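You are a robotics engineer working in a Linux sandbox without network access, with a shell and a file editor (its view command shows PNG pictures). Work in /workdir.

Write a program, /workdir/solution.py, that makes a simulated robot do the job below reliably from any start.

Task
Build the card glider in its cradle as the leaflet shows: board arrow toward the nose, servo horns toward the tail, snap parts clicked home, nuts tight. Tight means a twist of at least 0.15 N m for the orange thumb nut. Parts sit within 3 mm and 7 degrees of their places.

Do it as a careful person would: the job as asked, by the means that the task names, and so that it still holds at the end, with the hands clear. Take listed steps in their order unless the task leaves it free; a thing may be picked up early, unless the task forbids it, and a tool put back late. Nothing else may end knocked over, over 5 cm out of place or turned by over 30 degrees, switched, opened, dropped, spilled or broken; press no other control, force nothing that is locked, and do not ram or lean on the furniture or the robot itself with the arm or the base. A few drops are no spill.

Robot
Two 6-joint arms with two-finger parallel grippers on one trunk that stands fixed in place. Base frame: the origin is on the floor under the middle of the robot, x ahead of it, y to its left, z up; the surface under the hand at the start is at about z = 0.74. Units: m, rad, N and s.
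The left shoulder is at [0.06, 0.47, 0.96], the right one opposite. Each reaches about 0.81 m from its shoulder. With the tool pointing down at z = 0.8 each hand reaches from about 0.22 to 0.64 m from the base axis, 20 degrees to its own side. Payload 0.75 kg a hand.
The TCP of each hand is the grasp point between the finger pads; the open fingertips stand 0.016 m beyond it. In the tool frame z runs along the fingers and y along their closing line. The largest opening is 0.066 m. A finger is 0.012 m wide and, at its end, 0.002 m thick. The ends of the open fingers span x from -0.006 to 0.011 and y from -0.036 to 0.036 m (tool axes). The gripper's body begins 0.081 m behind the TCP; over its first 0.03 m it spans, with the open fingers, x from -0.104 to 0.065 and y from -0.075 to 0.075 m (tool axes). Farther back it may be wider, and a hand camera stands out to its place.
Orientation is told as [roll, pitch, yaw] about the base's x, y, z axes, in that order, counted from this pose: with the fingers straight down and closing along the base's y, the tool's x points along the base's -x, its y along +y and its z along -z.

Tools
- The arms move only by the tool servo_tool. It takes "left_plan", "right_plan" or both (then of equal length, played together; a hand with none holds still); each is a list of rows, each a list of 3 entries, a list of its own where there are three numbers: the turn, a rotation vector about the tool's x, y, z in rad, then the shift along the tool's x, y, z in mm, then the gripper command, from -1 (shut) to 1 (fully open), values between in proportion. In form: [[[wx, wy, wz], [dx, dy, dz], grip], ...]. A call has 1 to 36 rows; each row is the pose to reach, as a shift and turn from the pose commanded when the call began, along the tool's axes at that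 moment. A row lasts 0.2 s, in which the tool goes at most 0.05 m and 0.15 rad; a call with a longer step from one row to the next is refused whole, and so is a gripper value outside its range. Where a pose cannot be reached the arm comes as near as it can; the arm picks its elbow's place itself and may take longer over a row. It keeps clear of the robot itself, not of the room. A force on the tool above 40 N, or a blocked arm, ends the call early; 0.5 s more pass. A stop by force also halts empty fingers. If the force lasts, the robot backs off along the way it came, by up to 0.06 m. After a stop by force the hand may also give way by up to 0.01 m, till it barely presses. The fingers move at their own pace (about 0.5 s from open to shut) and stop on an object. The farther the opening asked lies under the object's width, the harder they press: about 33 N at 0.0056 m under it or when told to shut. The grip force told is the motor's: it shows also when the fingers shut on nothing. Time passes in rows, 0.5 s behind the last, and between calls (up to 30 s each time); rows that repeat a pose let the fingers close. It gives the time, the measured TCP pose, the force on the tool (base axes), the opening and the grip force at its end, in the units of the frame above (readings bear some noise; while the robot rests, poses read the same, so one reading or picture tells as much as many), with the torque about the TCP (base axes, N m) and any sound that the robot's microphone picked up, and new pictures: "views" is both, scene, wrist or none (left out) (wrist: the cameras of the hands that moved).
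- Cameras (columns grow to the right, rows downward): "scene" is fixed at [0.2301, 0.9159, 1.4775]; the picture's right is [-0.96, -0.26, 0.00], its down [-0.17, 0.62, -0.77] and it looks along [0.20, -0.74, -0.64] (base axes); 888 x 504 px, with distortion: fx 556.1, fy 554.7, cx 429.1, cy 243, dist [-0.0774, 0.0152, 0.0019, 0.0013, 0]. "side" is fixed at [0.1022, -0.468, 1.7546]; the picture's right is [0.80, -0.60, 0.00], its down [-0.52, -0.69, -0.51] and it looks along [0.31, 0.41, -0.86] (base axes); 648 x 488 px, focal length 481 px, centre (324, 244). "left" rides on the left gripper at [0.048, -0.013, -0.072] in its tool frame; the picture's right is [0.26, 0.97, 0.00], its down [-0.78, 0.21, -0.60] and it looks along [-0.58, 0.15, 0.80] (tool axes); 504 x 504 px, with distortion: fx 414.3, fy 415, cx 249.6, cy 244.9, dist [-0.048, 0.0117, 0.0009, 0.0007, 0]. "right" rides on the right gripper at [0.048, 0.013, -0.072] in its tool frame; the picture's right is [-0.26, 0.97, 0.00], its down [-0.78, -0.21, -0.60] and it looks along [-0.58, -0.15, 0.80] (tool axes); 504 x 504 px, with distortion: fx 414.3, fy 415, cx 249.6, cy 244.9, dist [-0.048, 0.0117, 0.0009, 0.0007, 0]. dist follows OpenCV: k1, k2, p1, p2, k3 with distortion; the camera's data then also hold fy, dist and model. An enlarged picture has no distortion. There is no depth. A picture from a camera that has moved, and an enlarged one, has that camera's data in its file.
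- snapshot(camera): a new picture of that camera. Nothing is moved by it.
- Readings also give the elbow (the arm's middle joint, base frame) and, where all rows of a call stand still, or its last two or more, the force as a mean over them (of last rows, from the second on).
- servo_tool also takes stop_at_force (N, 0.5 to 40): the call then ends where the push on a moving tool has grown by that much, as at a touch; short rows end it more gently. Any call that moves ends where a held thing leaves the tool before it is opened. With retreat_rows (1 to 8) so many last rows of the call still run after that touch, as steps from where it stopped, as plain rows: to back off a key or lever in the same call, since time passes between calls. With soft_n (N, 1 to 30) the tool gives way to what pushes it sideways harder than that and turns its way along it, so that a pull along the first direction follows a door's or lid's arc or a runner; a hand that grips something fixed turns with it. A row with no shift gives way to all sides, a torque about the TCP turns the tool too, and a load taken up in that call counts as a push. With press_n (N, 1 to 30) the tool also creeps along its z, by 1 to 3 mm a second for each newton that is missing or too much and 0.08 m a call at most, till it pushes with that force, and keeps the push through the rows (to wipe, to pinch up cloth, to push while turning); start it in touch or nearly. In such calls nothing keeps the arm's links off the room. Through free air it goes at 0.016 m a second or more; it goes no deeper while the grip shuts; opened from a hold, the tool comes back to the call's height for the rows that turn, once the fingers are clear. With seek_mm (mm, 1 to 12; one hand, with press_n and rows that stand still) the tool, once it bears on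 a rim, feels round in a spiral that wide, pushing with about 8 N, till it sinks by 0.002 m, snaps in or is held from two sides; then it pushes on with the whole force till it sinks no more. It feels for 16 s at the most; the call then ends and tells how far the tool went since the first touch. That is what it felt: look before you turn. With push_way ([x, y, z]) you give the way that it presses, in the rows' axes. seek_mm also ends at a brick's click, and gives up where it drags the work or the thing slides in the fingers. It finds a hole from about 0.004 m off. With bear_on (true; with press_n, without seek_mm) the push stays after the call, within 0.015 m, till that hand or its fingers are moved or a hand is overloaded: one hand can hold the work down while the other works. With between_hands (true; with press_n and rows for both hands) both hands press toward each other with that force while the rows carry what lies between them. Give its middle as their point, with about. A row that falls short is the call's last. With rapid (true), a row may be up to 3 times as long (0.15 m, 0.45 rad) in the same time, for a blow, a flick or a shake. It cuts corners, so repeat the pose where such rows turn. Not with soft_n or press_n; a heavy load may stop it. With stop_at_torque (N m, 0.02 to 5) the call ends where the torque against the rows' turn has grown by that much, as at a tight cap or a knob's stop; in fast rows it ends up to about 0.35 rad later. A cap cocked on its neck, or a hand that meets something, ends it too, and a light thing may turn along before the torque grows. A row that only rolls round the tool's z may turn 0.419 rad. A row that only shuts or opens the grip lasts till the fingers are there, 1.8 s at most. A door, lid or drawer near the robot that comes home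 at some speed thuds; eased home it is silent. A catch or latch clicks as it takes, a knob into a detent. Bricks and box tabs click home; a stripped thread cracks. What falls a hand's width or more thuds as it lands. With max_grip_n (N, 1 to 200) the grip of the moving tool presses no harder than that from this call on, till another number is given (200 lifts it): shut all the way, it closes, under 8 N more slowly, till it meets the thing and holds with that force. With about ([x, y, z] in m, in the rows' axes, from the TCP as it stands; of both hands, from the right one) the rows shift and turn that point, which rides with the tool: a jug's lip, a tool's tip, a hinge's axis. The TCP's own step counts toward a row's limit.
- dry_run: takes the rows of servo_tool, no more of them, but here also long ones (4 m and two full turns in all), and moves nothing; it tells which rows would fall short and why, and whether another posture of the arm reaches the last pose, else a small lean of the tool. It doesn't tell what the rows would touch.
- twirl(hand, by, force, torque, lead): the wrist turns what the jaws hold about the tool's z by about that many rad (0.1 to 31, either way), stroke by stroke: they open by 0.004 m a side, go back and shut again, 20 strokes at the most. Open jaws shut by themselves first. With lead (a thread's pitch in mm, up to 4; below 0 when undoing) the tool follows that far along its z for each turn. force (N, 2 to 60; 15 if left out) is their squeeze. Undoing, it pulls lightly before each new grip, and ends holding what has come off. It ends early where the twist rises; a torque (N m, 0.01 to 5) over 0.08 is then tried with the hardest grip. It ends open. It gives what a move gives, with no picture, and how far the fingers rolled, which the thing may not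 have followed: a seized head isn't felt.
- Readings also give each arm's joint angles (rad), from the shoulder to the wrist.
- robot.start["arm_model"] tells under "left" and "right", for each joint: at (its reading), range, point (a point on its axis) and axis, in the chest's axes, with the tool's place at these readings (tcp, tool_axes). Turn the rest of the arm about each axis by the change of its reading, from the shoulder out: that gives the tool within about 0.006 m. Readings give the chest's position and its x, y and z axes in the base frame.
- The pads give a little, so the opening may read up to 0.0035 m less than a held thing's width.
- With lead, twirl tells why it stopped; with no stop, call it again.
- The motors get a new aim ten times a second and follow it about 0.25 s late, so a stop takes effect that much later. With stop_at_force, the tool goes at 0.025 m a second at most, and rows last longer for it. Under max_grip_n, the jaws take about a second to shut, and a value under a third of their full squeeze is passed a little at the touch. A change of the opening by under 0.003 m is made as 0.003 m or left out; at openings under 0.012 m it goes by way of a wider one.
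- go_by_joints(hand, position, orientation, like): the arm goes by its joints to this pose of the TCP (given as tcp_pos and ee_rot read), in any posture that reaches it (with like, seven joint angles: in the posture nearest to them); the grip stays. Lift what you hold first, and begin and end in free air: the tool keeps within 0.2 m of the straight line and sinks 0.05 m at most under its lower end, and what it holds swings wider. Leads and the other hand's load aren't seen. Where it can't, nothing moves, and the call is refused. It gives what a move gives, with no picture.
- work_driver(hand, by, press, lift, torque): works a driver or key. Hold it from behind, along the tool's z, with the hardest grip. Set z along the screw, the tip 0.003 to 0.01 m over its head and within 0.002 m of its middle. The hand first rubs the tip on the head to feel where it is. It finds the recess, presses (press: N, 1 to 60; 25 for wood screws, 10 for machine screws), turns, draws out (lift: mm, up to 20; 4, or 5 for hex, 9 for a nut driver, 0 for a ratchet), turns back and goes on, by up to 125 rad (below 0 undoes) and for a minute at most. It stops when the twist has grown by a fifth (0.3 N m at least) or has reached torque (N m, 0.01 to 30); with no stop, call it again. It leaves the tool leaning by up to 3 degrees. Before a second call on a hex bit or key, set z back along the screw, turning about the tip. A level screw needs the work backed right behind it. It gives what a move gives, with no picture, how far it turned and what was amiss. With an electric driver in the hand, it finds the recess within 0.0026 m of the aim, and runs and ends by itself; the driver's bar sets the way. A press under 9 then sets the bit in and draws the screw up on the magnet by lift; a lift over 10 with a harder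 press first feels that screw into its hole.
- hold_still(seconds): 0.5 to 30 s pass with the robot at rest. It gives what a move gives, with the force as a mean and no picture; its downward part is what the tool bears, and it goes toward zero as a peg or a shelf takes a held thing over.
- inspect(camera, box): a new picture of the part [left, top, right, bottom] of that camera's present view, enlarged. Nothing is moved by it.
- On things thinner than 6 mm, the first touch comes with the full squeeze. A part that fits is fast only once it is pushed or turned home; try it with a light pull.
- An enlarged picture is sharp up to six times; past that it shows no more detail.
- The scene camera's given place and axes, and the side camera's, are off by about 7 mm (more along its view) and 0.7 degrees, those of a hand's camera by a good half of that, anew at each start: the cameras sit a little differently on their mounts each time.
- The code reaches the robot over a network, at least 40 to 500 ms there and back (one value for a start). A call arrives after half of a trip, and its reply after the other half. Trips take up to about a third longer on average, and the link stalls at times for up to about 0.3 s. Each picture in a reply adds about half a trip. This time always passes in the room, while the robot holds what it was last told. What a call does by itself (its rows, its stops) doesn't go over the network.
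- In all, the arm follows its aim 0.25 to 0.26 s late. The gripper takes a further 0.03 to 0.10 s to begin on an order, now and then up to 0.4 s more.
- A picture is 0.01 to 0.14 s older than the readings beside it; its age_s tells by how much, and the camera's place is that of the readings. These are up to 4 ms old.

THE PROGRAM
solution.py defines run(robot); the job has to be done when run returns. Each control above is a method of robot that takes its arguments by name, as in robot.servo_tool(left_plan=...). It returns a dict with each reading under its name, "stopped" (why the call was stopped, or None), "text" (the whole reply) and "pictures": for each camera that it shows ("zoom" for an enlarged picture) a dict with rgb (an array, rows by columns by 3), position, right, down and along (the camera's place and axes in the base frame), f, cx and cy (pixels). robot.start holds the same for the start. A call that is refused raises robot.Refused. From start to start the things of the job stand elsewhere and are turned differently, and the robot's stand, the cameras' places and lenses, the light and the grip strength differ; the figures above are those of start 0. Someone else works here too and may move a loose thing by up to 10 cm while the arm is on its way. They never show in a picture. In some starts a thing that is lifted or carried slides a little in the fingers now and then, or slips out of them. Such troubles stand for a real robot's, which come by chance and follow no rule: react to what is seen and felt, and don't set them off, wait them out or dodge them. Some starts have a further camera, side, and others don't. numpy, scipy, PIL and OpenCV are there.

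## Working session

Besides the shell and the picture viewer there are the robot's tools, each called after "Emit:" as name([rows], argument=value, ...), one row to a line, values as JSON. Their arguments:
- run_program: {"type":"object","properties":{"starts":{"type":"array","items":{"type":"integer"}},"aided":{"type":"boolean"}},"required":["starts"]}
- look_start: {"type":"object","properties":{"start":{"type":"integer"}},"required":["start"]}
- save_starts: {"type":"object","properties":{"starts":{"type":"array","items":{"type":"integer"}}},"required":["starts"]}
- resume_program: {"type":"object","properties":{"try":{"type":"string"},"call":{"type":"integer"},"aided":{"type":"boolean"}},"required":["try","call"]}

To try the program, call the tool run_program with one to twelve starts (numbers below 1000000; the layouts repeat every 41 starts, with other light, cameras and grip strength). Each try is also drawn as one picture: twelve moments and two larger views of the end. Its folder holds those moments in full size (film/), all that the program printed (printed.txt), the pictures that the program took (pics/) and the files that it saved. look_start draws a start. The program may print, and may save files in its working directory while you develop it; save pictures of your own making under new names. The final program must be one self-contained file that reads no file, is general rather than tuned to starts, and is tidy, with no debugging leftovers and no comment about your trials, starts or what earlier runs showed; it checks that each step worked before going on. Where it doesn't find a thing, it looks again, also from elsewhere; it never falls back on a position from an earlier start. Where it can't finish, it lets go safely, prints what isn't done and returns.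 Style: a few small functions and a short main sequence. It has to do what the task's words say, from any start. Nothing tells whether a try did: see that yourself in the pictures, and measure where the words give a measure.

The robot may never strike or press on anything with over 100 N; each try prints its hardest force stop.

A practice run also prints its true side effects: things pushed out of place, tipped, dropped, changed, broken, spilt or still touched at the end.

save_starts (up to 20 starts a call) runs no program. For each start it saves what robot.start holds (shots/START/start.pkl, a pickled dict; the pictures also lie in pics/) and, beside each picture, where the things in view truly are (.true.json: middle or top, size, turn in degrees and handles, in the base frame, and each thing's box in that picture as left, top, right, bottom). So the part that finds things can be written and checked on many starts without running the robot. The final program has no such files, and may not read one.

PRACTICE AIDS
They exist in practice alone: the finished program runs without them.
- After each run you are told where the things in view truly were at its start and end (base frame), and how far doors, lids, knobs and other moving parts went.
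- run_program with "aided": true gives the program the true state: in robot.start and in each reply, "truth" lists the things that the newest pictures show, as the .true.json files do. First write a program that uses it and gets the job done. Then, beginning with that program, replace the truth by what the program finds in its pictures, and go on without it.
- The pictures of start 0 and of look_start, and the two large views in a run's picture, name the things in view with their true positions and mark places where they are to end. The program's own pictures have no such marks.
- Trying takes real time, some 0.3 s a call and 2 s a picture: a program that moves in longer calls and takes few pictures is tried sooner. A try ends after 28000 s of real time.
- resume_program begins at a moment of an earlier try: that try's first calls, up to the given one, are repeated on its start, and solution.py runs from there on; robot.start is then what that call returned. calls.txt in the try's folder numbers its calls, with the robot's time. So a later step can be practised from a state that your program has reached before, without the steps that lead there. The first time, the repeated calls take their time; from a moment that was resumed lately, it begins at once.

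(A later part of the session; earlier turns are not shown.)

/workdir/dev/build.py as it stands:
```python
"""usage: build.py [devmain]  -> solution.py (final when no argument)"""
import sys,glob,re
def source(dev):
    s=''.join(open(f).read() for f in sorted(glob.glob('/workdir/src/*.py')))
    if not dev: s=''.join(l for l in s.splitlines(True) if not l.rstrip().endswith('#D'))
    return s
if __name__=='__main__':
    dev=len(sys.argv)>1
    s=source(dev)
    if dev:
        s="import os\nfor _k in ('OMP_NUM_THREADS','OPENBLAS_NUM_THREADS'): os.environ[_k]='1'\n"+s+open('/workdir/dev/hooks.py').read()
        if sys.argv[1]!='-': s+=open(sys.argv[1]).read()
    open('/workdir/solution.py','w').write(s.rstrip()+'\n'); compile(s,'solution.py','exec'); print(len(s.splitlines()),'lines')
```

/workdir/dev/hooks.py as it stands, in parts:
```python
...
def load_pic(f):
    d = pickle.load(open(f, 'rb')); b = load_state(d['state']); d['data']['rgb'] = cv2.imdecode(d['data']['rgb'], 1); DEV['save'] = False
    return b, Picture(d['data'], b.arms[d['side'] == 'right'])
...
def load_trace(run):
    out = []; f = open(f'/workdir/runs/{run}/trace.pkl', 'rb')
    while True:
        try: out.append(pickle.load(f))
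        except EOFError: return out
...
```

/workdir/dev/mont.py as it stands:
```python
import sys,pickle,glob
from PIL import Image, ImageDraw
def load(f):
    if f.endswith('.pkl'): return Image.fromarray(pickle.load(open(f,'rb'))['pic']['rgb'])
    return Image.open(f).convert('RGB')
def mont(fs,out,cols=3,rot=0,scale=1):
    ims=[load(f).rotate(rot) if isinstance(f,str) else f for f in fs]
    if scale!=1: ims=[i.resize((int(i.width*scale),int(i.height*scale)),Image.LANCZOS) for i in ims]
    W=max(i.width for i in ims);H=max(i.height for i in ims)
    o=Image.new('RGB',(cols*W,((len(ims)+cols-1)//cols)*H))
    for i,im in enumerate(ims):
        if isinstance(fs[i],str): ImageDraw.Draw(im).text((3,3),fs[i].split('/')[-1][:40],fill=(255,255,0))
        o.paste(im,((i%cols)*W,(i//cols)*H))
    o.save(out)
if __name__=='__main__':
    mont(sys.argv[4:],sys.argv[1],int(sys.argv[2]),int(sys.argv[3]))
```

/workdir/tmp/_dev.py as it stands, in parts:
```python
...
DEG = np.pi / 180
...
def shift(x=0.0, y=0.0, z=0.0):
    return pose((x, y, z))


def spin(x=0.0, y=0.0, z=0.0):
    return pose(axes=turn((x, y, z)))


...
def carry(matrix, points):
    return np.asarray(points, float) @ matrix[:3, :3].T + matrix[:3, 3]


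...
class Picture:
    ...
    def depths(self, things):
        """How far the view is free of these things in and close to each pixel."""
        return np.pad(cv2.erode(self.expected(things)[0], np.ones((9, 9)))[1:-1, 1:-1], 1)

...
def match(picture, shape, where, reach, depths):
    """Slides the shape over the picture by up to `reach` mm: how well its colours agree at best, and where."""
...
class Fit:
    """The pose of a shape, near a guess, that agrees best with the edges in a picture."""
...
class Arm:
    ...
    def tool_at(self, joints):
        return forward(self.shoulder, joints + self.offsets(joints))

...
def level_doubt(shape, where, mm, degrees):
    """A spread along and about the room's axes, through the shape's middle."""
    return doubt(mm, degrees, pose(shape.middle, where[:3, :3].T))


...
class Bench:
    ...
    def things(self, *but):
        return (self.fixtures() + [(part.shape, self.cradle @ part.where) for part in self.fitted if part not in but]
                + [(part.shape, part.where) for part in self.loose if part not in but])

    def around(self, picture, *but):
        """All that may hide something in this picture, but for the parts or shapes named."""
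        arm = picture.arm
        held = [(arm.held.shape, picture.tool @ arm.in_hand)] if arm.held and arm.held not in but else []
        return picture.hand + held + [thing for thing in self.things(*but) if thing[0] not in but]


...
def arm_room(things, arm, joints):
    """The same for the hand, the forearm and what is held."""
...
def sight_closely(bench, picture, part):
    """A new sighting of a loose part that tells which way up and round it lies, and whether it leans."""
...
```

```bash
cd /workdir; awk '/CHECKPOINT boom/{c++} c>=1' runs/029_start108/log.txt | grep -v "blob" | cut -c1-260 | head -90; grep LOOSE runs/029_start108/log.txt; ls runs/029_start108/ov | tail -40
```

```text
 164 p046   388s CHECKPOINT boom real 917 cpu 139
 164 p046   388s swing right False 0 room 23.70 wanted 20 out False False
 166 p046   397s swing left False 0 room 32.35 wanted 20 out False False
 168 p047   399s closely boom 0.77 level [0.75 0.76 0.77 0.77] lean [0.76 0.76 0.77 0.77] [-1.34 -1.79 20.07 | 179.20 1.02 -0.10] up [0.   1.   0.02] truth [  22.95   -1.88    0.83 -179.61   -0.99]
 168 p047   399s again tailplane 0.00 [-567.77 -416.94 -739.73 | 0.07 0.15 -21.34] 0.00
 168 p047   399s PLAN boom | left w22 o36 c1.0 lean 15 at [263. 452.] | left w22 o36 c7.5 lean 51 at [317. 423.] | left w28 o42 c0.0 lean 7 at [310. 419.] | left w28 o42 c0.5 lean 8 at [460. 229.]
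 168 p047   399s swing left False 0 room 30.58 wanted 20 out False False
 170 p048   414s again boom 0.73 [0.71 2.32 0.12 | 0.01 0.07 0.02] 2.92
 170 p048   414s turned boom 0.10 [-0.71 1.20 8.60 | -0.00 0.63 0.30] 0.26
 173 p049   418s again boom 0.78 [-1.26 -2.68 1.02 | 0.25 -0.13 -0.39] 3.41
 174 p049   420s    close 14 [-0.94 0.31 -1.39 | 0.11 0.52 0.20] [0.9, -0.6, 6.3]
 175 p049   422s    close 0 [-0.99 0.73 0.77 | 0.34 0.49 0.12] [1.8, -1.6, 5.6]
 176 p049   423s    close 0 [-0.84 0.27 -0.14 | -0.05 0.39 0.11] [2.1, -0.9, 4.3]
 177 p049   424s shut 21.40 22 [0.27 -0.72 0.20 | 0.41 -0.03 -0.01]
 179 p050   427s held boom 0.72 207 [0.50 -0.18 0.45 | -0.07 -0.33 -0.45]
 179 p050   427s swing left True 40 room 26.38 wanted 20 out False False
 182 p050   438s    down [-0.54 -0.35 7.94 | -0.33 -0.39 -0.48] [-7.3, -1.0, 8.0]
 183 p050   439s    down [-1.12 -0.77 3.69 | -1.12 -0.84 -1.18] [-7.3, -1.5, 9.4]
 186 p050   444s CHECKPOINT set down real 1024 cpu 155
 186 p050   444s swing left False 0 room 39.45 wanted 20 out False False
 189 p051   450s closely boom 0.78 level [0.91 0.91 0.78 0.78] lean [0.91 0.91 0.77 0.77] [0.76 -21.08 15.17 | -89.78 -0.90 1.14] up [-0. -1.  0.] truth [   0.11   -2.08    1.26 -179.7    -0.22]
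 189 p051   450s PLAN boom | left w22 o36 c0.5 lean 8 at [291. 407.] | left w22 o36 c7.4 lean 49 at [567. 333.] | left w28 o42 c0.2 lean 15 at [571. 340.] | left w28 o42 c0.5 lean 15 at [460. 229.]
 189 p051   450s swing left False 0 room 46.33 wanted 20 out False False
 192 p052   465s again boom 0.74 [1.29 -0.84 0.56 | -0.17 -0.12 -0.21] 3.11
 192 p052   465s turned boom 0.14 [2.64 2.02 10.17 | 0.06 1.38 0.64] 0.34
 195 p053   469s again boom 0.67 [0.16 -1.35 0.96 | -0.31 -0.32 -1.01] 2.83
 196 p053   471s    close 14 [-1.09 0.82 -1.18 | 0.07 0.15 -0.20] [2.7, -1.1, 5.2]
 197 p053   473s    close 14 [-2.07 0.72 -2.00 | 0.17 0.42 -0.18] [-1.9, 0.5, 4.6]
 198 p053   474s    close 14 [-0.90 0.35 -2.76 | -0.01 0.09 0.04] [0.0, -0.2, 5.2]
 199 p053   475s    close 0 [-0.80 0.22 1.67 | 0.12 0.20 -0.23] [2.0, -1.4, 4.9]
 200 p053   477s    close 0 [-1.40 1.05 0.07 | 0.17 0.35 -0.09] [0.4, -0.4, 5.4]
 201 p053   478s    close 0 [-0.21 0.18 -0.39 | -0.04 -0.06 0.12] [2.8, -0.6, 2.0]
 202 p053   479s shut 21.10 22 [-0.24 0.09 0.42 | 0.02 0.06 -0.12]
 204 p054   482s held boom 0.46 231 [-0.49 0.27 -0.77 | 0.08 -0.24 0.05]
 204 p054   482s swing left False 70 room 25.38 wanted 20 out False False
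 205 p054   486s    >> servo_tool stopped in row 4 (left hand): the held thing left the tool; the commanded pose is now the measured one heard: thud
 206 p054   487s TROUBLE the boom slipped in the fingers
 206 p054   487s CHECKPOINT trouble real 1110 cpu 168
 206 p054   487s swing left False 0 room 32.94 wanted 20 out False False
 208 p055   493s swing left False 0 room 44.24 wanted 20 out False False
 210 p056   497s swing left False 0 room 38.34 wanted 20 out False False
 212 p057   504s swing left False 0 room 37.80 wanted 20 out False False
 214 p058   508s swing left False 0 room 37.85 wanted 20 out False False
 216 p059   512s swing left False 0 room 50.00 wanted 20 out False False
 218 p060   516s swing left False 0 room 50.00 wanted 20 out False False
 220 p061   520s swing left False 0 room 43.11 wanted 20 out False False
 222 p062   524s swing left False 0 room 38.24 wanted 20 out False False
 224 p063   527s swing left False 0 room 31.09 wanted 20 out False False
 226 p064   532s closely boom 0.52 level [0.48 0.48 0.52 0.52] lean [0.49 0.53 0.56 0.52] [7.57 0.97 -0.30 | 0.56 -2.30 179.13] up [-0.01  1.    0.05] truth [699.33  21.07 691.61 -45.82  55.37]
 226 p064   532s PLAN boom | left w22 o28 c5.2 lean 37 at [766. 290.] | left w22 o36 c1.4 lean 38 at [479. 601.] | left w22 o36 c0.3 lean 8 at [479. 601.] | left w22 o36 c7.4 lean 49 at [603. 277.] | left w28 o42 c0.0 lean 0 at [610. 281.] | left w28 o42 c0.3 
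 226 p064   532s swing left False 0 room 30.07 wanted 20 out False False
 229 p065   548s again boom 0.45 [-8.34 0.76 3.25 | -0.22 0.17 -0.11] 1.60
 229 p065   548s turned boom 0.27 [-0.77 -2.23 9.13 | 0.81 -7.70 -0.45] 0.91
 232 p066   552s again boom 0.39 [0.70 0.60 0.37 | 0.07 0.03 0.02] 1.37
 233 p066   554s    close 14 [1.80 -1.49 5.67 | -0.32 -0.61 -0.09] [-19.1, 5.9, 5.1]
 234 p066   556s    close 14 [0.20 0.32 2.36 | 0.12 0.04 0.16] [-17.6, 7.2, 4.9]
 235 p066   557s    close 0 [1.86 -1.12 5.91 | -0.30 -0.48 0.15] [-20.9, 7.2, 6.1]
 236 p066   559s    close 0 [1.65 -1.24 3.90 | -0.30 -0.37 0.09] [-4.5, 1.0, 5.9]
 237 p066   560s    close 0 [1.19 -0.85 1.54 | -0.13 -0.14 0.05] [-2.7, 0.9, 5.7]
 238 p066   562s    close 0 [0.77 -0.42 0.22 | 0.01 -0.08 0.04] [-7.0, 2.6, 6.1]
 239 p066   563s shut 0.00 22 [0.72 0.43 0.31 | 0.03 0.08 -0.03]
 241 p066   567s TROUBLE the boom is not where it was
 241 p066   567s CHECKPOINT trouble real 1255 cpu 191
 242 p066   569s swing left False 0 room 37.65 wanted 20 out False False
 245 p067   575s   stray boom [275.87 339.13] 1743.47 0 0.51
 245 p067   575s swing left False 0 room 50.00 wanted 20 out False False
 247 p068   582s swing left False 0 room 29.11 wanted 20 out False False
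 249 p069   586s closely boom 0.55 level [0.46 0.53 0.44 0.43] lean [0.57 0.55 0.43 0.42] [19.99 -26.00 1.59 | -101.16 5.53 21.01] up [-0.13  0.23 -0.96] truth [732.05  22.67 698.39 -50.43 132.63]
 249 p069   586s PLAN boom
 249 p069   586s TROUBLE the boom is out of reach
 249 p069   586s CHECKPOINT trouble real 1344 cpu 212
 249 p069   586s swing left False 0 room 29.44 wanted 20 out False False
 251 p070   603s closely boom 0.58 level [0.47 0.55 0.49 0.49] lean [0.58 0.57 0.49 0.51] [-8.34 -12.57 21.89 | -84.07 5.51 4.78] up [-0.02  0.99  0.13] truth [723.08  14.08 699.55 -48.76  50.52]
 251 p070   603s PLAN boom | left w22 o35 c18.8 lean 51 at [791. 283.] | left w22 o36 c2.0 lean 45 at [479. 601.] | left w22 o36 c0.3 lean 8 at [479. 601.] | left w22 o36 c7.4 lean 49 at [603. 277.] | left w28 o42 c0.0 lean 0 at [610. 281.] | left w28 o42 c0.3
 251 p070   603s swing left False 0 room 29.41 wanted 20 out False False
 253 p071   615s again boom 0.38 [20.21 2.80 0.78 | -0.22 -0.36 -0.51] 1.34
 253 p071   615s turned boom 0.00 [779.03 -694.90 -397.70 | -3.55 -115.90 -132.01] 0.00
 256 p072   619s again boom 0.33 [1.54 -1.79 -1.68 | 0.31 -1.24 -0.08] 1.01
 257 p072   621s    >> servo_tool None left hand out of reach, approached as far as the arm can: row 2 (row 2: joint 2 at its end (1 is at the shoulder); short by 0.006 m and 0.0 rad)
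 258 p072   622s TROUBLE the left arm was stopped on its way
 258 p072   622s CHECKPOINT trouble real 1408 cpu 222
 259 p072   624s swing left False 0 room 22.50 wanted 20 out False False
 261 p073   627s closely boom 0.55 level [0.46 0.55 0.54 0.55] lean [0.45 0.62 0.56 0.54] [21.04 -4.62 28.77 | -174.67 -1.64 -1.59] up [-0.01 -1.   -0.04] truth [767.05  25.52 691.73 -51.37  60.13]
 261 p073   627s PLAN boom
 261 p073   627s TROUBLE the boom is out of reach
 261 p073   627s CHECKPOINT trouble real 1471 cpu 241
 261 p073   627s swing left False 0 room 31.27 wanted 20 out False False
 263 p074   647s closely boom 0.52 level [0.42 0.47 0.5  0.5 ] lean [0.42 0.46 0.52 0.52] [-15.97 -1.41 24.33 | -178.31 -0.75 0.27] up [-0.01  1.    0.01] truth [748.63   8.13 694.03 -51.56  57.55]
 263 p074   647s PLAN boom
 263 p074   647s TROUBLE the boom is out of reach
  53 p021   163s LOOSE missing [] [('boom', array([  -0.99,   -1.51,   -1.34, -179.53,    0.19]))]
p046_cradle.jpg
p046_final.jpg
p047_boom.jpg
p047_tailplane.jpg
p048_boom.jpg
p049_boom.jpg
p050_held.jpg
p051_boom.jpg
p052_boom.jpg
p053_boom.jpg
p054_held.jpg
p055_parts.jpg
p055_strays.jpg
p056_parts.jpg
p056_strays.jpg
p057_parts.jpg
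p057_strays.jpg
p058_parts.jpg
p059_parts.jpg
p060_parts.jpg
p061_parts.jpg
p062_parts.jpg
p063_parts.jpg
p064_boom.jpg
p065_boom.jpg
p066_boom.jpg
p067_parts.jpg
p067_strays.jpg
p068_parts.jpg
p068_strays.jpg
p069_boom.jpg
p070_boom.jpg
p071_boom.jpg
p072_boom.jpg
p073_boom.jpg
p074_boom.jpg
p075_boom.jpg
p076_boom.jpg
p077_boom.jpg
p078_boom.jpg
```

```bash
cd /workdir && grep -E "TROUBLE|SLIDE|ROOM|Traceback" runs/029_start*/log.txt | grep -v start108 | cut -c1-170; grep -h PULLS runs/029_start*/log.txt | awk '{$1=$2=$3=$4="";print}' | tr -s ' \n' ' '; grep LOOSE runs/029_start*/log.txt | cut -c1-250
```

```text
runs/029_start101/log.txt: 487 p107  1071s TROUBLE the left wing slipped in the fingers
runs/029_start104/log.txt: 191 p045   501s TROUBLE the battery is not where it was
runs/029_start105/log.txt: 154 p043   378s TROUBLE the battery is not where it was
runs/029_start76/log.txt: 399 p091   855s TROUBLE the fingers missed the fin
runs/029_start76/log.txt: 577 p123  1220s TROUBLE the nut is not where it was
runs/029_start77/log.txt: 163 p043   459s ROOM fin | left w14 o28 c0.6 lean 10 at [390. 400.] | left w14 o28 c0.5 lean 11 at [508. 582.] | left w44 o58 c1.6 lean 45 at [5
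runs/029_start77/log.txt: 481 p107  1219s ROOM nut | left w24 o38 c0.0 lean 1 at [278. 151.] | left w24 o38 c0.0 lean 0 at [250.  20.]
runs/029_start78/log.txt: 116 p034   305s TROUBLE the receiver is not where it was
runs/029_start78/log.txt: 147 p040   376s TROUBLE the fingers missed the receiver
runs/029_start78/log.txt: 166 p043   420s TROUBLE the fingers missed the receiver
runs/029_start78/log.txt: 180 p046   456s TROUBLE the fingers missed the receiver
runs/029_start78/log.txt: 193 p049   489s TROUBLE the fingers missed the receiver
runs/029_start78/log.txt: 198 p051   508s TROUBLE the receiver is not where it was
runs/029_start78/log.txt: 205 p054   533s TROUBLE the receiver is not where it was
runs/029_start78/log.txt: 226 p058   582s TROUBLE the fingers missed the receiver
runs/029_start78/log.txt:1317 p164  2905s TROUBLE the left arm was stopped on its way
runs/029_start79/log.txt: 381 p094   921s ROOM hatch | left w44 o58 c0.0 lean 1 at [568. 458.] | left w44 o58 c0.0 lean 0 at [530. 480.]
runs/029_start80/log.txt:  60 p024   200s TROUBLE the board is not where it was
runs/029_start80/log.txt: 422 p094  1025s ROOM fin | left w44 o58 c1.6 lean 44 at [351. 311.] | left w44 o58 c2.3 lean 45 at [472. 502.]
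runs/029_start80/log.txt: 444 p098  1086s ROOM hatch | left w44 o58 c0.0 lean 0 at [499. 302.] | left w44 o58 c0.0 lean 0 at [470. 380.]
runs/029_start91/log.txt: 162 p042   437s TROUBLE the battery is not where it was
runs/029_start91/log.txt: 523 p109  1240s TROUBLE the right hand meets something
runs/029_start92/log.txt: 384 p094   822s ROOM fin | left w44 o58 c2.7 lean 40 at [359. 133.] | left w44 o58 c3.0 lean 43 at [292. 485.]
runs/029_start92/log.txt: 512 p119  1077s ROOM nut | right w24 o38 c0.0 lean 0 at [282. -45.] | right w24 o38 c0.0 lean 0 at [ 430. -340.]
runs/029_start92/log.txt: 757 p141  1619s TROUBLE the nut is not where it was
 [0.44] [0.43] [0.43] [0.43] [0.42] [0.52] [0.42] [0.45] [0.41] [0.41 0.46] [0.44] [0.46] [0.49] [0.09] [0.09 0.45] [0.43] [0.42] [0.44] [0.44] [0.49] [0.43] [0.46] [0.43] [0.48] runs/029_start101/log.txt:  53 p021   163s LOOSE missing [] [('servo', array([  1.32,  -1.25,   0.68, 178.98,   0.69]))]
runs/029_start103/log.txt:  53 p021   159s LOOSE missing [] []
runs/029_start104/log.txt:  53 p021   176s LOOSE missing [] []
runs/029_start105/log.txt:  55 p022   163s LOOSE missing [] [('servo', array([-12.  ,   2.38,   0.83,   1.1 ,   0.26]))]
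runs/029_start108/log.txt:  53 p021   163s LOOSE missing [] [('boom', array([  -0.99,   -1.51,   -1.34, -179.53,    0.19]))]
runs/029_start76/log.txt:  53 p021   161s LOOSE missing [] []
runs/029_start77/log.txt:  53 p021   182s LOOSE missing [] []
runs/029_start78/log.txt:  53 p021   164s LOOSE missing [] []
runs/029_start79/log.txt:  78 p033   238s LOOSE missing [] []
runs/029_start80/log.txt:  52 p021   173s LOOSE missing [] [('boom', array([  0.78, -15.92,   2.28,   1.33,  -0.66]))]
runs/029_start91/log.txt:  52 p021   178s LOOSE missing [] [('boom', array([  -3.94,  -16.41,   -1.12, -179.17,    0.58]))]
runs/029_start92/log.txt:  77 p033   214s LOOSE missing [] []
```

```bash
cd /workdir && o=runs/029_start108/ov; dev/m 3 500 $o/p047_boom.jpg $o/p049_boom.jpg $o/p050_held.jpg $o/p051_boom.jpg $o/p052_boom.jpg $o/p053_boom.jpg $o/p054_held.jpg $o/p055_parts.jpg $o/p064_boom.jpg; sed -n '/CHECKPOINT receiver/,/CHECKPOINT battery/p' runs/029_start78/log.txt | grep -E "closely|PLAN|again|shut|TROUBLE|lettering|close 0" | cut -c1-230
```

```text
 114 p033   294s lettering [ 0.92  0.   -0.05  0.  ]
 114 p033   294s closely receiver 0.73 level [0.72 0.73 0.73 0.73] lean [0.72 0.72 0.72 0.72] [0.84 0.04 -0.12 | 1.16 -0.08 -179.85] up [ 0.   -0.01  1.  ] truth [-5.03  1.5   0.24  0.21  0.48]
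 114 p033   294s PLAN receiver | left w34 o63 c7.2 lean 32 at [634. 146.] | left w34 o43 c1.5 lean 30 at [455. 214.]
 116 p034   305s again receiver 0.27 [9.48 11.30 -1.09 | 0.20 -0.07 0.48] 0.67
 116 p034   305s TROUBLE the receiver is not where it was
 125 p038   330s lettering [ 0.93 -0.02  0.    0.  ]
 125 p038   330s closely receiver 0.72 level [0.71 0.72 0.72 0.72] lean [0.72 0.72 0.72 0.72] [0.06 0.21 0.23 | -1.59 -1.25 1.08] up [-0.01  0.    1.  ] truth [-4.75  1.62  0.3   0.43  0.31]
 125 p038   330s PLAN receiver | left w34 o58 c10.6 lean 26 at [634. 147.] | left w34 o43 c1.0 lean 23 at [455. 214.]
 127 p039   345s again receiver 0.57 [-0.87 -1.03 -0.43 | -1.34 0.18 0.11] 1.98
 130 p040   349s again receiver 0.61 [-0.16 0.61 0.15 | 0.13 -0.04 -0.01] 2.28
 138 p040   362s    close 0 [2.01 -0.02 7.25 | -0.12 0.16 -0.07] [4.5, -3.2, 2.0]
 139 p040   363s    close 0 [1.64 0.36 4.76 | -0.14 0.10 -0.13] [-5.0, 3.6, 2.7]
 140 p040   365s    close 0 [1.22 0.47 2.65 | -0.09 0.21 -0.19] [6.4, -4.6, 2.0]
 141 p040   366s    close 0 [0.78 0.95 0.75 | -0.21 0.31 0.38] [0.1, 0.1, 3.3]
 142 p040   368s    close 0 [0.68 0.94 0.54 | -0.26 0.32 0.41] [-11.1, 8.8, 3.8]
 143 p040   369s    close 0 [-0.11 1.29 -0.38 | 0.07 0.63 0.22] [-20.2, 15.7, 3.2]
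 145 p040   372s shut 38.80 34 [-0.43 -0.02 -0.23 | -0.06 -0.66 -0.10]
 147 p040   376s TROUBLE the fingers missed the receiver
 150 p041   384s lettering [0.95 0.05 0.   0.  ]
 150 p041   384s closely receiver 0.71 level [0.71 0.71 0.71 0.71] lean [0.71 0.71 0.71 0.71] [-0.51 2.48 0.68 | 1.64 -0.20 0.74] up [-0.    0.01  1.  ] truth [-4.82  1.09  0.41  0.26  0.6 ]
 150 p041   384s PLAN receiver | left w34 o63 c8.7 lean 26 at [634. 144.] | left w34 o43 c0.8 lean 23 at [456. 214.]
 152 p042   397s again receiver 0.78 [-0.02 0.52 0.42 | 0.00 0.02 -0.09] 2.83
 155 p043   402s again receiver 0.74 [0.14 -0.26 -0.89 | -0.27 -0.10 0.21] 2.68
 160 p043   410s    close 0 [2.55 -0.44 0.77 | 0.08 -0.44 -0.13] [-20.4, 11.0, 3.8]
 161 p043   411s    close 0 [2.01 -0.43 -0.13 | 0.09 -0.33 -0.13] [2.2, -1.3, 1.3]
 162 p043   413s    close 0 [1.92 -0.33 -1.03 | 0.10 -0.33 -0.01] [17.0, -8.5, 1.4]
 163 p043   414s    close 0 [-0.78 0.17 -1.01 | 0.31 0.33 -0.13] [-12.4, 6.3, 3.2]
 164 p043   416s shut 39.10 34 [1.00 0.14 0.64 | -0.18 0.42 0.11]
 166 p043   420s TROUBLE the fingers missed the receiver
 169 p044   425s lettering [0.93 0.04 0.   0.  ]
 169 p044   425s closely receiver 0.72 level [0.69 0.72 0.72 0.72] lean [0.69 0.71 0.71 0.71] [-0.99 -0.78 0.55 | -0.05 0.07 0.83] up [-0.  0.  1.] truth [-4.85  0.91  0.26  0.21  0.32]
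 169 p044   425s PLAN receiver | left w34 o61 c10.6 lean 23 at [635. 144.] | left w34 o43 c1.0 lean 23 at [456. 214.]
 171 p045   441s again receiver 0.59 [-0.61 -0.20 0.26 | -0.28 -0.40 0.37] 2.18
 174 p046   445s again receiver 0.61 [-0.06 -0.11 -0.16 | -0.21 0.12 -0.39] 2.24
 176 p046   449s    close 0 [0.92 -1.09 1.27 | -0.10 -0.28 0.19] [-20.8, 12.7, 4.1]
 177 p046   450s    close 0 [0.33 -0.45 -0.98 | -0.20 -0.01 0.11] [3.2, -2.5, 1.0]
 178 p046   452s shut 37.70 34 [0.00 0.33 1.07 | -0.13 0.06 -0.18]
 180 p046   456s TROUBLE the fingers missed the receiver
 183 p047   464s lettering [0.92 0.04 0.   0.  ]
 183 p047   464s closely receiver 0.71 level [0.68 0.7  0.71 0.71] lean [0.68 0.7  0.7  0.7 ] [-0.70 4.02 0.55 | 0.43 0.41 0.43] up [-0.01  0.    1.  ] truth [-4.07  1.14  0.73  0.62  0.38]
 183 p047   464s PLAN receiver | left w34 o58 c11.0 lean 26 at [634. 140.] | left w34 o43 c0.8 lean 23 at [456. 214.]
 185 p048   476s again receiver 0.76 [-0.11 0.66 0.31 | 0.18 -0.04 -0.25] 2.65
 188 p049   480s again receiver 0.71 [-0.34 -0.16 -0.86 | -0.49 -0.07 0.47] 2.48
 190 p049   484s    close 0 [0.53 -0.09 0.40 | -0.08 -0.07 -0.10] [-20.2, 10.9, 3.8]
 191 p049   485s shut 39.20 34 [-0.63 -0.03 -0.16 | 0.10 -0.06 0.08]
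 193 p049   489s TROUBLE the fingers missed the receiver
 196 p050   495s lettering [0.93 0.02 0.   0.  ]
 196 p050   495s closely receiver 0.70 level [0.7 0.7 0.7 0.7] lean [0.71 0.7  0.7  0.7 ] [-0.27 0.05 0.60 | 0.41 0.11 -0.04] up [-0.01  0.    1.  ] truth [-4.83  1.26  0.14 -0.2   0.43]
 196 p050   495s PLAN receiver | left w34 o55 c8.5 lean 33 at [634. 139.] | left w34 o43 c1.5 lean 30 at [456. 214.]
 198 p051   508s again receiver 0.28 [-10.75 -8.53 0.05 | -0.20 -0.06 0.53] 0.71
 198 p051   508s TROUBLE the receiver is not where it was
 203 p053   520s lettering [0.94 0.05 0.   0.  ]
 203 p053   520s closely receiver 0.70 level [0.7 0.7 0.7 0.7] lean [0.7 0.7 0.7 0.7] [0.28 -0.31 -0.11 | 0.46 0.01 -0.06] up [-0.    0.01  1.  ] truth [-5.3   1.51  0.66 -0.36  0.48]
 203 p053   520s PLAN receiver | left w34 o55 c12.4 lean 32 at [634. 139.] | left w34 o43 c1.5 lean 30 at [456. 214.]
 205 p054   533s again receiver 0.29 [-11.59 -8.84 0.19 | -0.49 -0.21 0.04] 0.76
 205 p054   533s TROUBLE the receiver is not where it was
 210 p056   546s lettering [0.92 0.05 0.   0.  ]
 210 p056   546s closely receiver 0.71 level [0.64 0.67 0.67 0.71] lean [0.7 0.7 0.7 0.7] [1.68 0.76 1.35 | 3.79 -2.98 -2.70] up [-0.    0.01  1.  ] truth [-5.17  1.31  0.61 -0.56  0.53]
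 210 p056   546s PLAN receiver | left w34 o61 c14.7 lean 23 at [634. 139.] | left w34 o43 c1.0 lean 23 at [456. 214.]
 212 p057   560s again receiver 0.59 [-0.81 -0.12 0.62 | 0.04 -0.27 0.56] 2.12
 215 p058   565s again receiver 0.60 [0.07 -0.04 -0.77 | -0.21 -0.02 -0.21] 2.18
 218 p058   570s    close 0 [1.00 0.77 2.68 | -0.02 -0.14 -0.31] [-19.3, 11.4, 3.8]
 219 p058   571s    close 0 [1.17 0.82 1.28 | -0.04 -0.03 -0.05] [-20.0, 12.5, 3.4]
 220 p058   573s    close 0 [1.28 0.80 0.98 | -0.15 -0.06 0.02] [-11.2, 6.3, 4.4]
 221 p058   574s    close 0 [1.53 0.63 0.80 | -0.17 -0.18 0.19] [3.3, -1.2, 2.5]
 222 p058   576s    close 0 [-0.41 0.33 -3.37 | -0.26 0.21 -0.17] [3.0, -1.9, 0.8]
 223 p058   577s    close 0 [0.68 0.18 0.40 | -0.21 -0.34 0.02] [20.0, -12.1, -8.7]
 224 p058   579s shut 37.70 34 [0.62 -0.36 -0.11 | -0.11 0.38 -0.06]
 226 p058   582s TROUBLE the fingers missed the receiver
 229 p059   590s lettering [0.91 0.   0.   0.  ]
 229 p059   590s closely receiver 0.72 level [0.69 0.72 0.72 0.72] lean [0.68 0.71 0.71 0.71] [-2.01 1.47 0.58 | 0.21 0.14 -2.04] up [-0.    0.01  1.  ] truth [-4.74  1.59  0.61 -0.25  0.52]
 229 p059   590s PLAN receiver | left w34 o55 c13.0 lean 26 at [635. 137.] | left w34 o43 c1.0 lean 23 at [456. 214.]
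 232 p060   606s again receiver 0.58 [-0.44 -0.01 2.25 | 0.29 0.43 0.87] 1.99
 235 p061   610s again receiver 0.60 [-0.07 -0.14 -2.17 | -0.06 -0.06 -0.57] 2.20
 238 p061   615s    close 0 [-1.24 0.02 1.40 | -0.41 -0.19 -0.22] [-19.2, 12.4, 3.9]
 239 p061   617s    close 0 [0.47 -0.31 1.82 | -0.51 -0.33 -0.22] [-19.7, 13.1, 3.5]
 240 p061   618s    close 0 [1.91 0.21 -1.17 | -0.22 -0.17 -0.03] [8.0, -5.9, 1.0]
 241 p061   620s    close 0 [1.19 1.06 -3.18 | -0.20 -0.06 0.18] [5.6, -4.2, -0.1]
 242 p061   621s    close 0 [1.05 1.91 -2.58 | 0.17 0.06 -0.05] [17.7, -11.8, -8.8]
 243 p061   623s    close 0 [-0.31 1.01 -2.21 | -0.08 0.34 0.31] [24.0, -16.0, -7.3]
 245 p061   625s shut 34.40 34 [-1.09 0.64 1.14 | -0.22 -0.21 -0.34]
```

View /workdir/tmp/a.png

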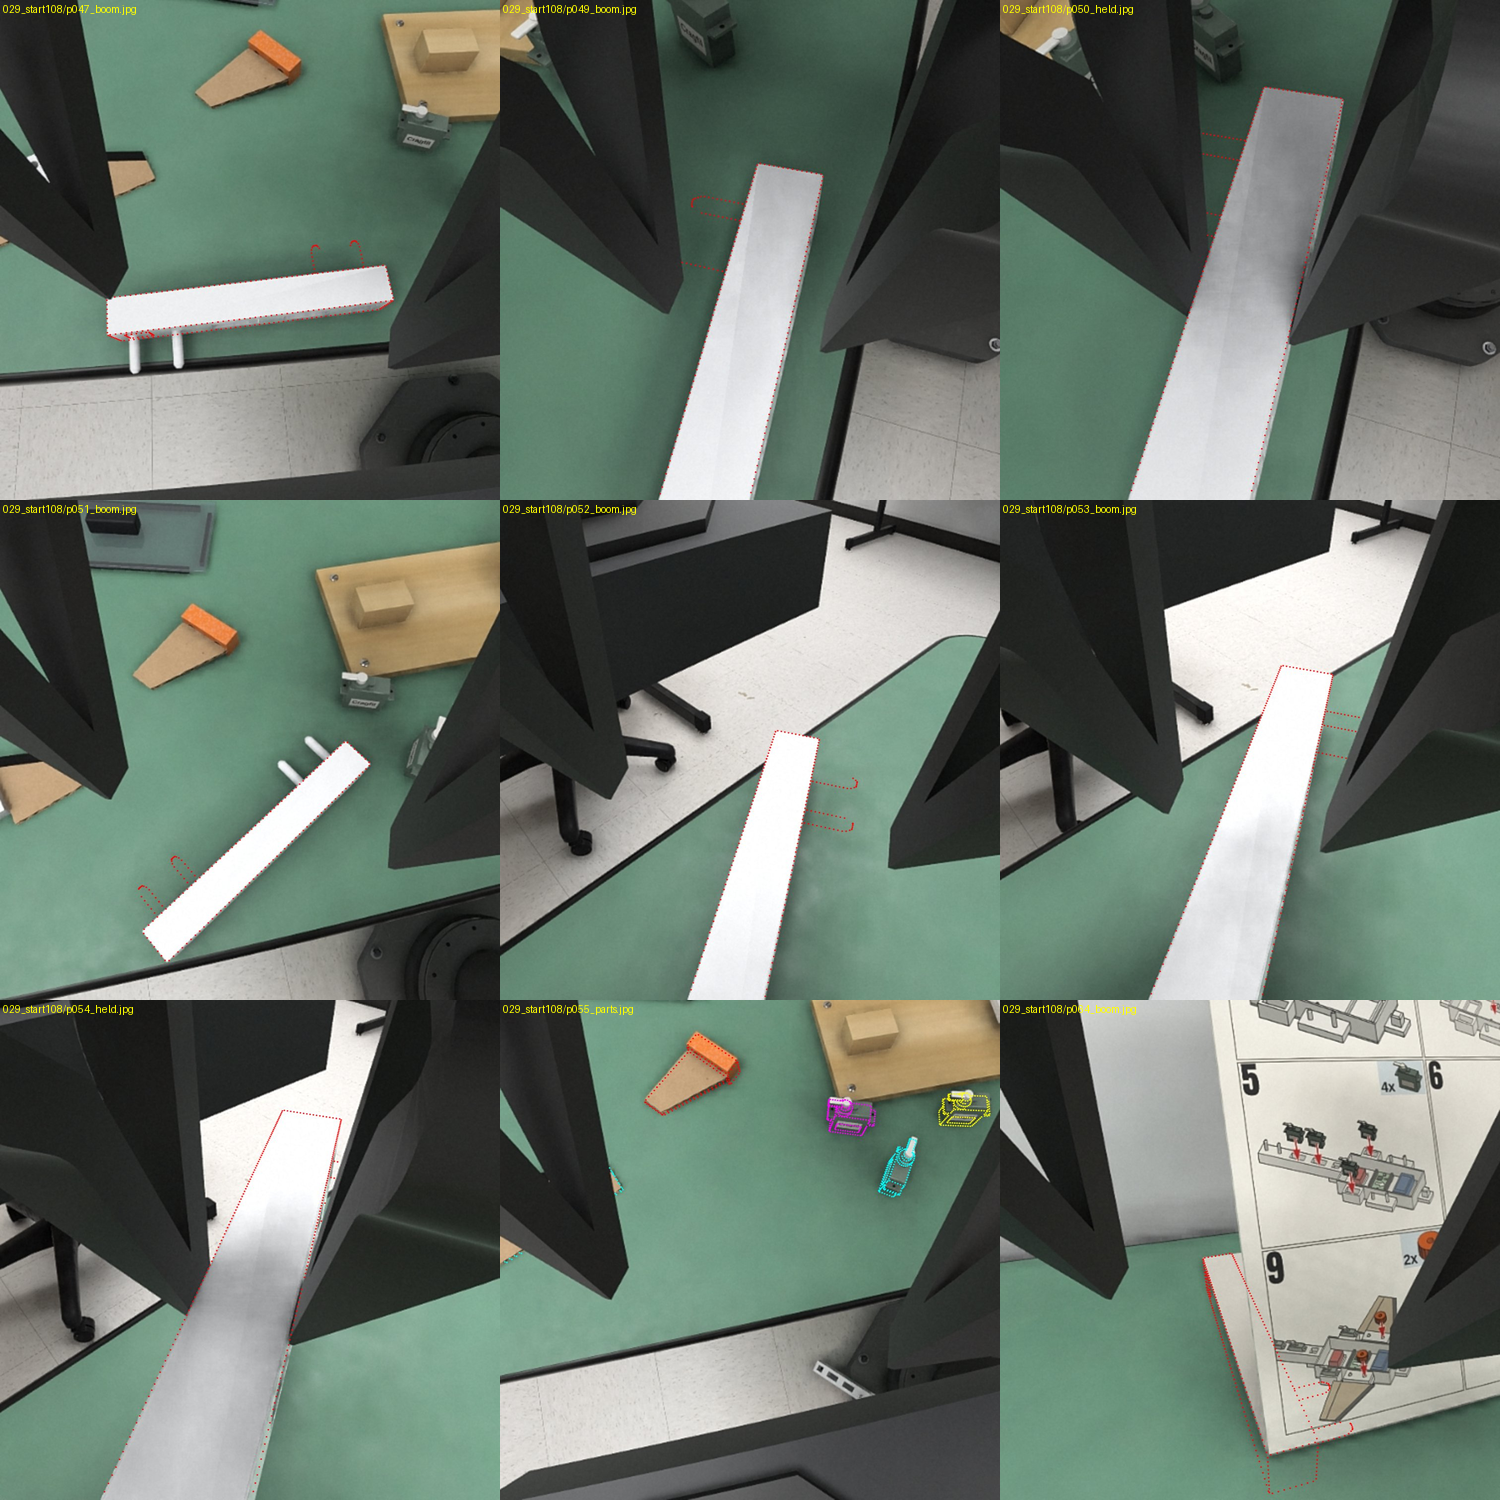

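```bash
cd /workdir && ls runs/029_start108/film; o=runs/029_start78/ov; dev/m 3 500 $o/p033_receiver.jpg $o/p034_receiver.jpg $o/p039_receiver.jpg $o/p040_receiver.jpg $o/p051_receiver.jpg $o/p054_receiver.jpg; cat > tmp/t54.py <<'E'
from env import *
tr=load_trace('029_start108')
b,p=load_pic('/workdir/runs/029_start108/rec/p054.pkl'); a=p.arm
for t in tr:
    if 202<=t['call']<=206:
        print(t['call'],t['w'],t['F'],len(t['aims']))
        for q in [t['before'],*t['aims'][:8],t['joints']]:
            T=a.tool_at(q); w=T@a.in_hand; c=carry(w,a.held.shape.corners)
            print('   ',T[:3,3].round(),'lean',round(np.arccos(-T[2,2])/DEG),'mid',carry(w,a.held.shape.middle).round(),c.min(0).round(),c.max(0).round(),'room',round(arm_room(b.things(),a,q)))
b,p=load_pic('/workdir/runs/029_start108/rec/p047.pkl')
part=[q for q in b.loose if q.kind=='boom'][0]; sh=part.shape
others=b.around(p,part); depths=p.depths(others)
f=sight_closely(b,p,part)
for n in (47,51):
    b,p=load_pic(f'/workdir/runs/029_start108/rec/p{n:03d}.pkl'); part=[q for q in b.loose if q.kind=='boom'][0]; part.heading_checked=False
    others=b.around(p,part); depths=p.depths(others); f=sight_closely(b,p,part)
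    for fl in (np.eye(4),spin(x=np.pi),spin(y=np.pi),spin(z=np.pi)):
        w=f.where@shift(z=11)@fl@shift(z=-11)
        fit=Fit(p,sh,w,level_doubt(sh,w,(3,3,2),(1,1,7)),others)
        print(n,round(fit.score,2),round(match(p,sh,fit.where,0,depths)[0],2),fit.extent,fit.where[:3,0].round(1),fit.where[:3,2].round(1))
E
timeout 300 dev/py tmp/t54.py
```

```text
00_0s.png
01_26s.png
02_65s.png
03_100s.png
04_133s.png
05_179s.png
06_241s.png
07_298s.png
08_372s.png
09_464s.png
10_615s.png
11_747s.png
202 21.1 [-2.9, 1.0, 3.8] 2
    [304. 411. 778.] lean 6 mid [312. 419. 756.] [249. 335. 741.] [357. 493. 772.] room 1
    [305. 411. 778.] lean 6 mid [313. 419. 757.] [249. 335. 741.] [358. 493. 773.] room 1
    [305. 411. 778.] lean 6 mid [313. 419. 757.] [249. 335. 741.] [358. 493. 773.] room 1
    [304. 411. 778.] lean 6 mid [312. 419. 756.] [248. 335. 741.] [356. 493. 772.] room 1
203 21.1 [0.2, -0.5, -9.0] 4
    [304. 411. 778.] lean 6 mid [312. 419. 756.] [248. 335. 741.] [356. 493. 772.] room 1
    [308. 410. 794.] lean 6 mid [316. 418. 773.] [252. 335. 756.] [361. 493. 789.] room 16
    [310. 410. 809.] lean 6 mid [318. 417. 788.] [254. 334. 771.] [363. 492. 805.] room 28
    [311. 409. 825.] lean 5 mid [319. 417. 804.] [256. 333. 786.] [364. 491. 822.] room 27
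    [311. 409. 825.] lean 5 mid [319. 417. 804.] [256. 333. 786.] [364. 491. 822.] room 27
    [304. 411. 819.] lean 7 mid [312. 419. 798.] [248. 336. 782.] [357. 494. 813.] room 30
204 21.1 [0.3, 0.1, -10.0] 1
    [304. 411. 819.] lean 7 mid [312. 419. 798.] [248. 336. 782.] [357. 494. 813.] room 30
    [311. 409. 825.] lean 5 mid [319. 417. 804.] [256. 333. 786.] [364. 491. 822.] room 27
    [304. 411. 819.] lean 7 mid [312. 419. 798.] [249. 336. 782.] [357. 494. 813.] room 30
 168 p048     0s closely boom 0.77 level [0.75 0.76 0.77 0.77] lean [0.76 0.76 0.77 0.77] [-1.34 -1.79 20.07 | 179.20 1.02 -0.10] up [0.   1.   0.02] truth [  22.95   -1.88    0.83 -179.61   -0.99]
 168 p048     0s closely boom 0.77 level [0.75 0.76 0.77 0.77] lean [0.76 0.76 0.77 0.77] [-1.34 -1.79 20.07 | 179.20 1.02 -0.10] up [0.   1.   0.02] truth [  22.95   -1.88    0.83 -179.61   -0.99]
47 0.7 0.85 210 [-0.  1.  0.] [1. 0. 0.]
47 0.53 0.8 244 [-0.  1.  0.] [-1. -0. -0.]
47 0.63 0.81 253 [ 0. -1. -0.] [-1. -0. -0.]
47 0.68 0.84 220 [ 0. -1. -0.] [1. 0. 0.]
 189 p052     0s closely boom 0.91 level [0.78 0.78 0.91 0.91] lean [0.77 0.77 0.91 0.91] [0.80 -21.10 15.20 | 1.28 -126.39 -126.75] up [0. 1. 0.] truth [ 0.12 -2.12  1.27  0.28 -0.16]
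51 0.96 0.87 141 [-0.5  0.9  0. ] [0.9 0.5 0. ]
51 0.74 0.83 143 [-0.5  0.9  0. ] [-0.9 -0.5 -0. ]
51 0.72 0.79 152 [ 0.5 -0.9  0. ] [-0.9 -0.5 -0. ]
51 0.74 0.83 146 [ 0.5 -0.9 -0. ] [0.9 0.5 0. ]
```

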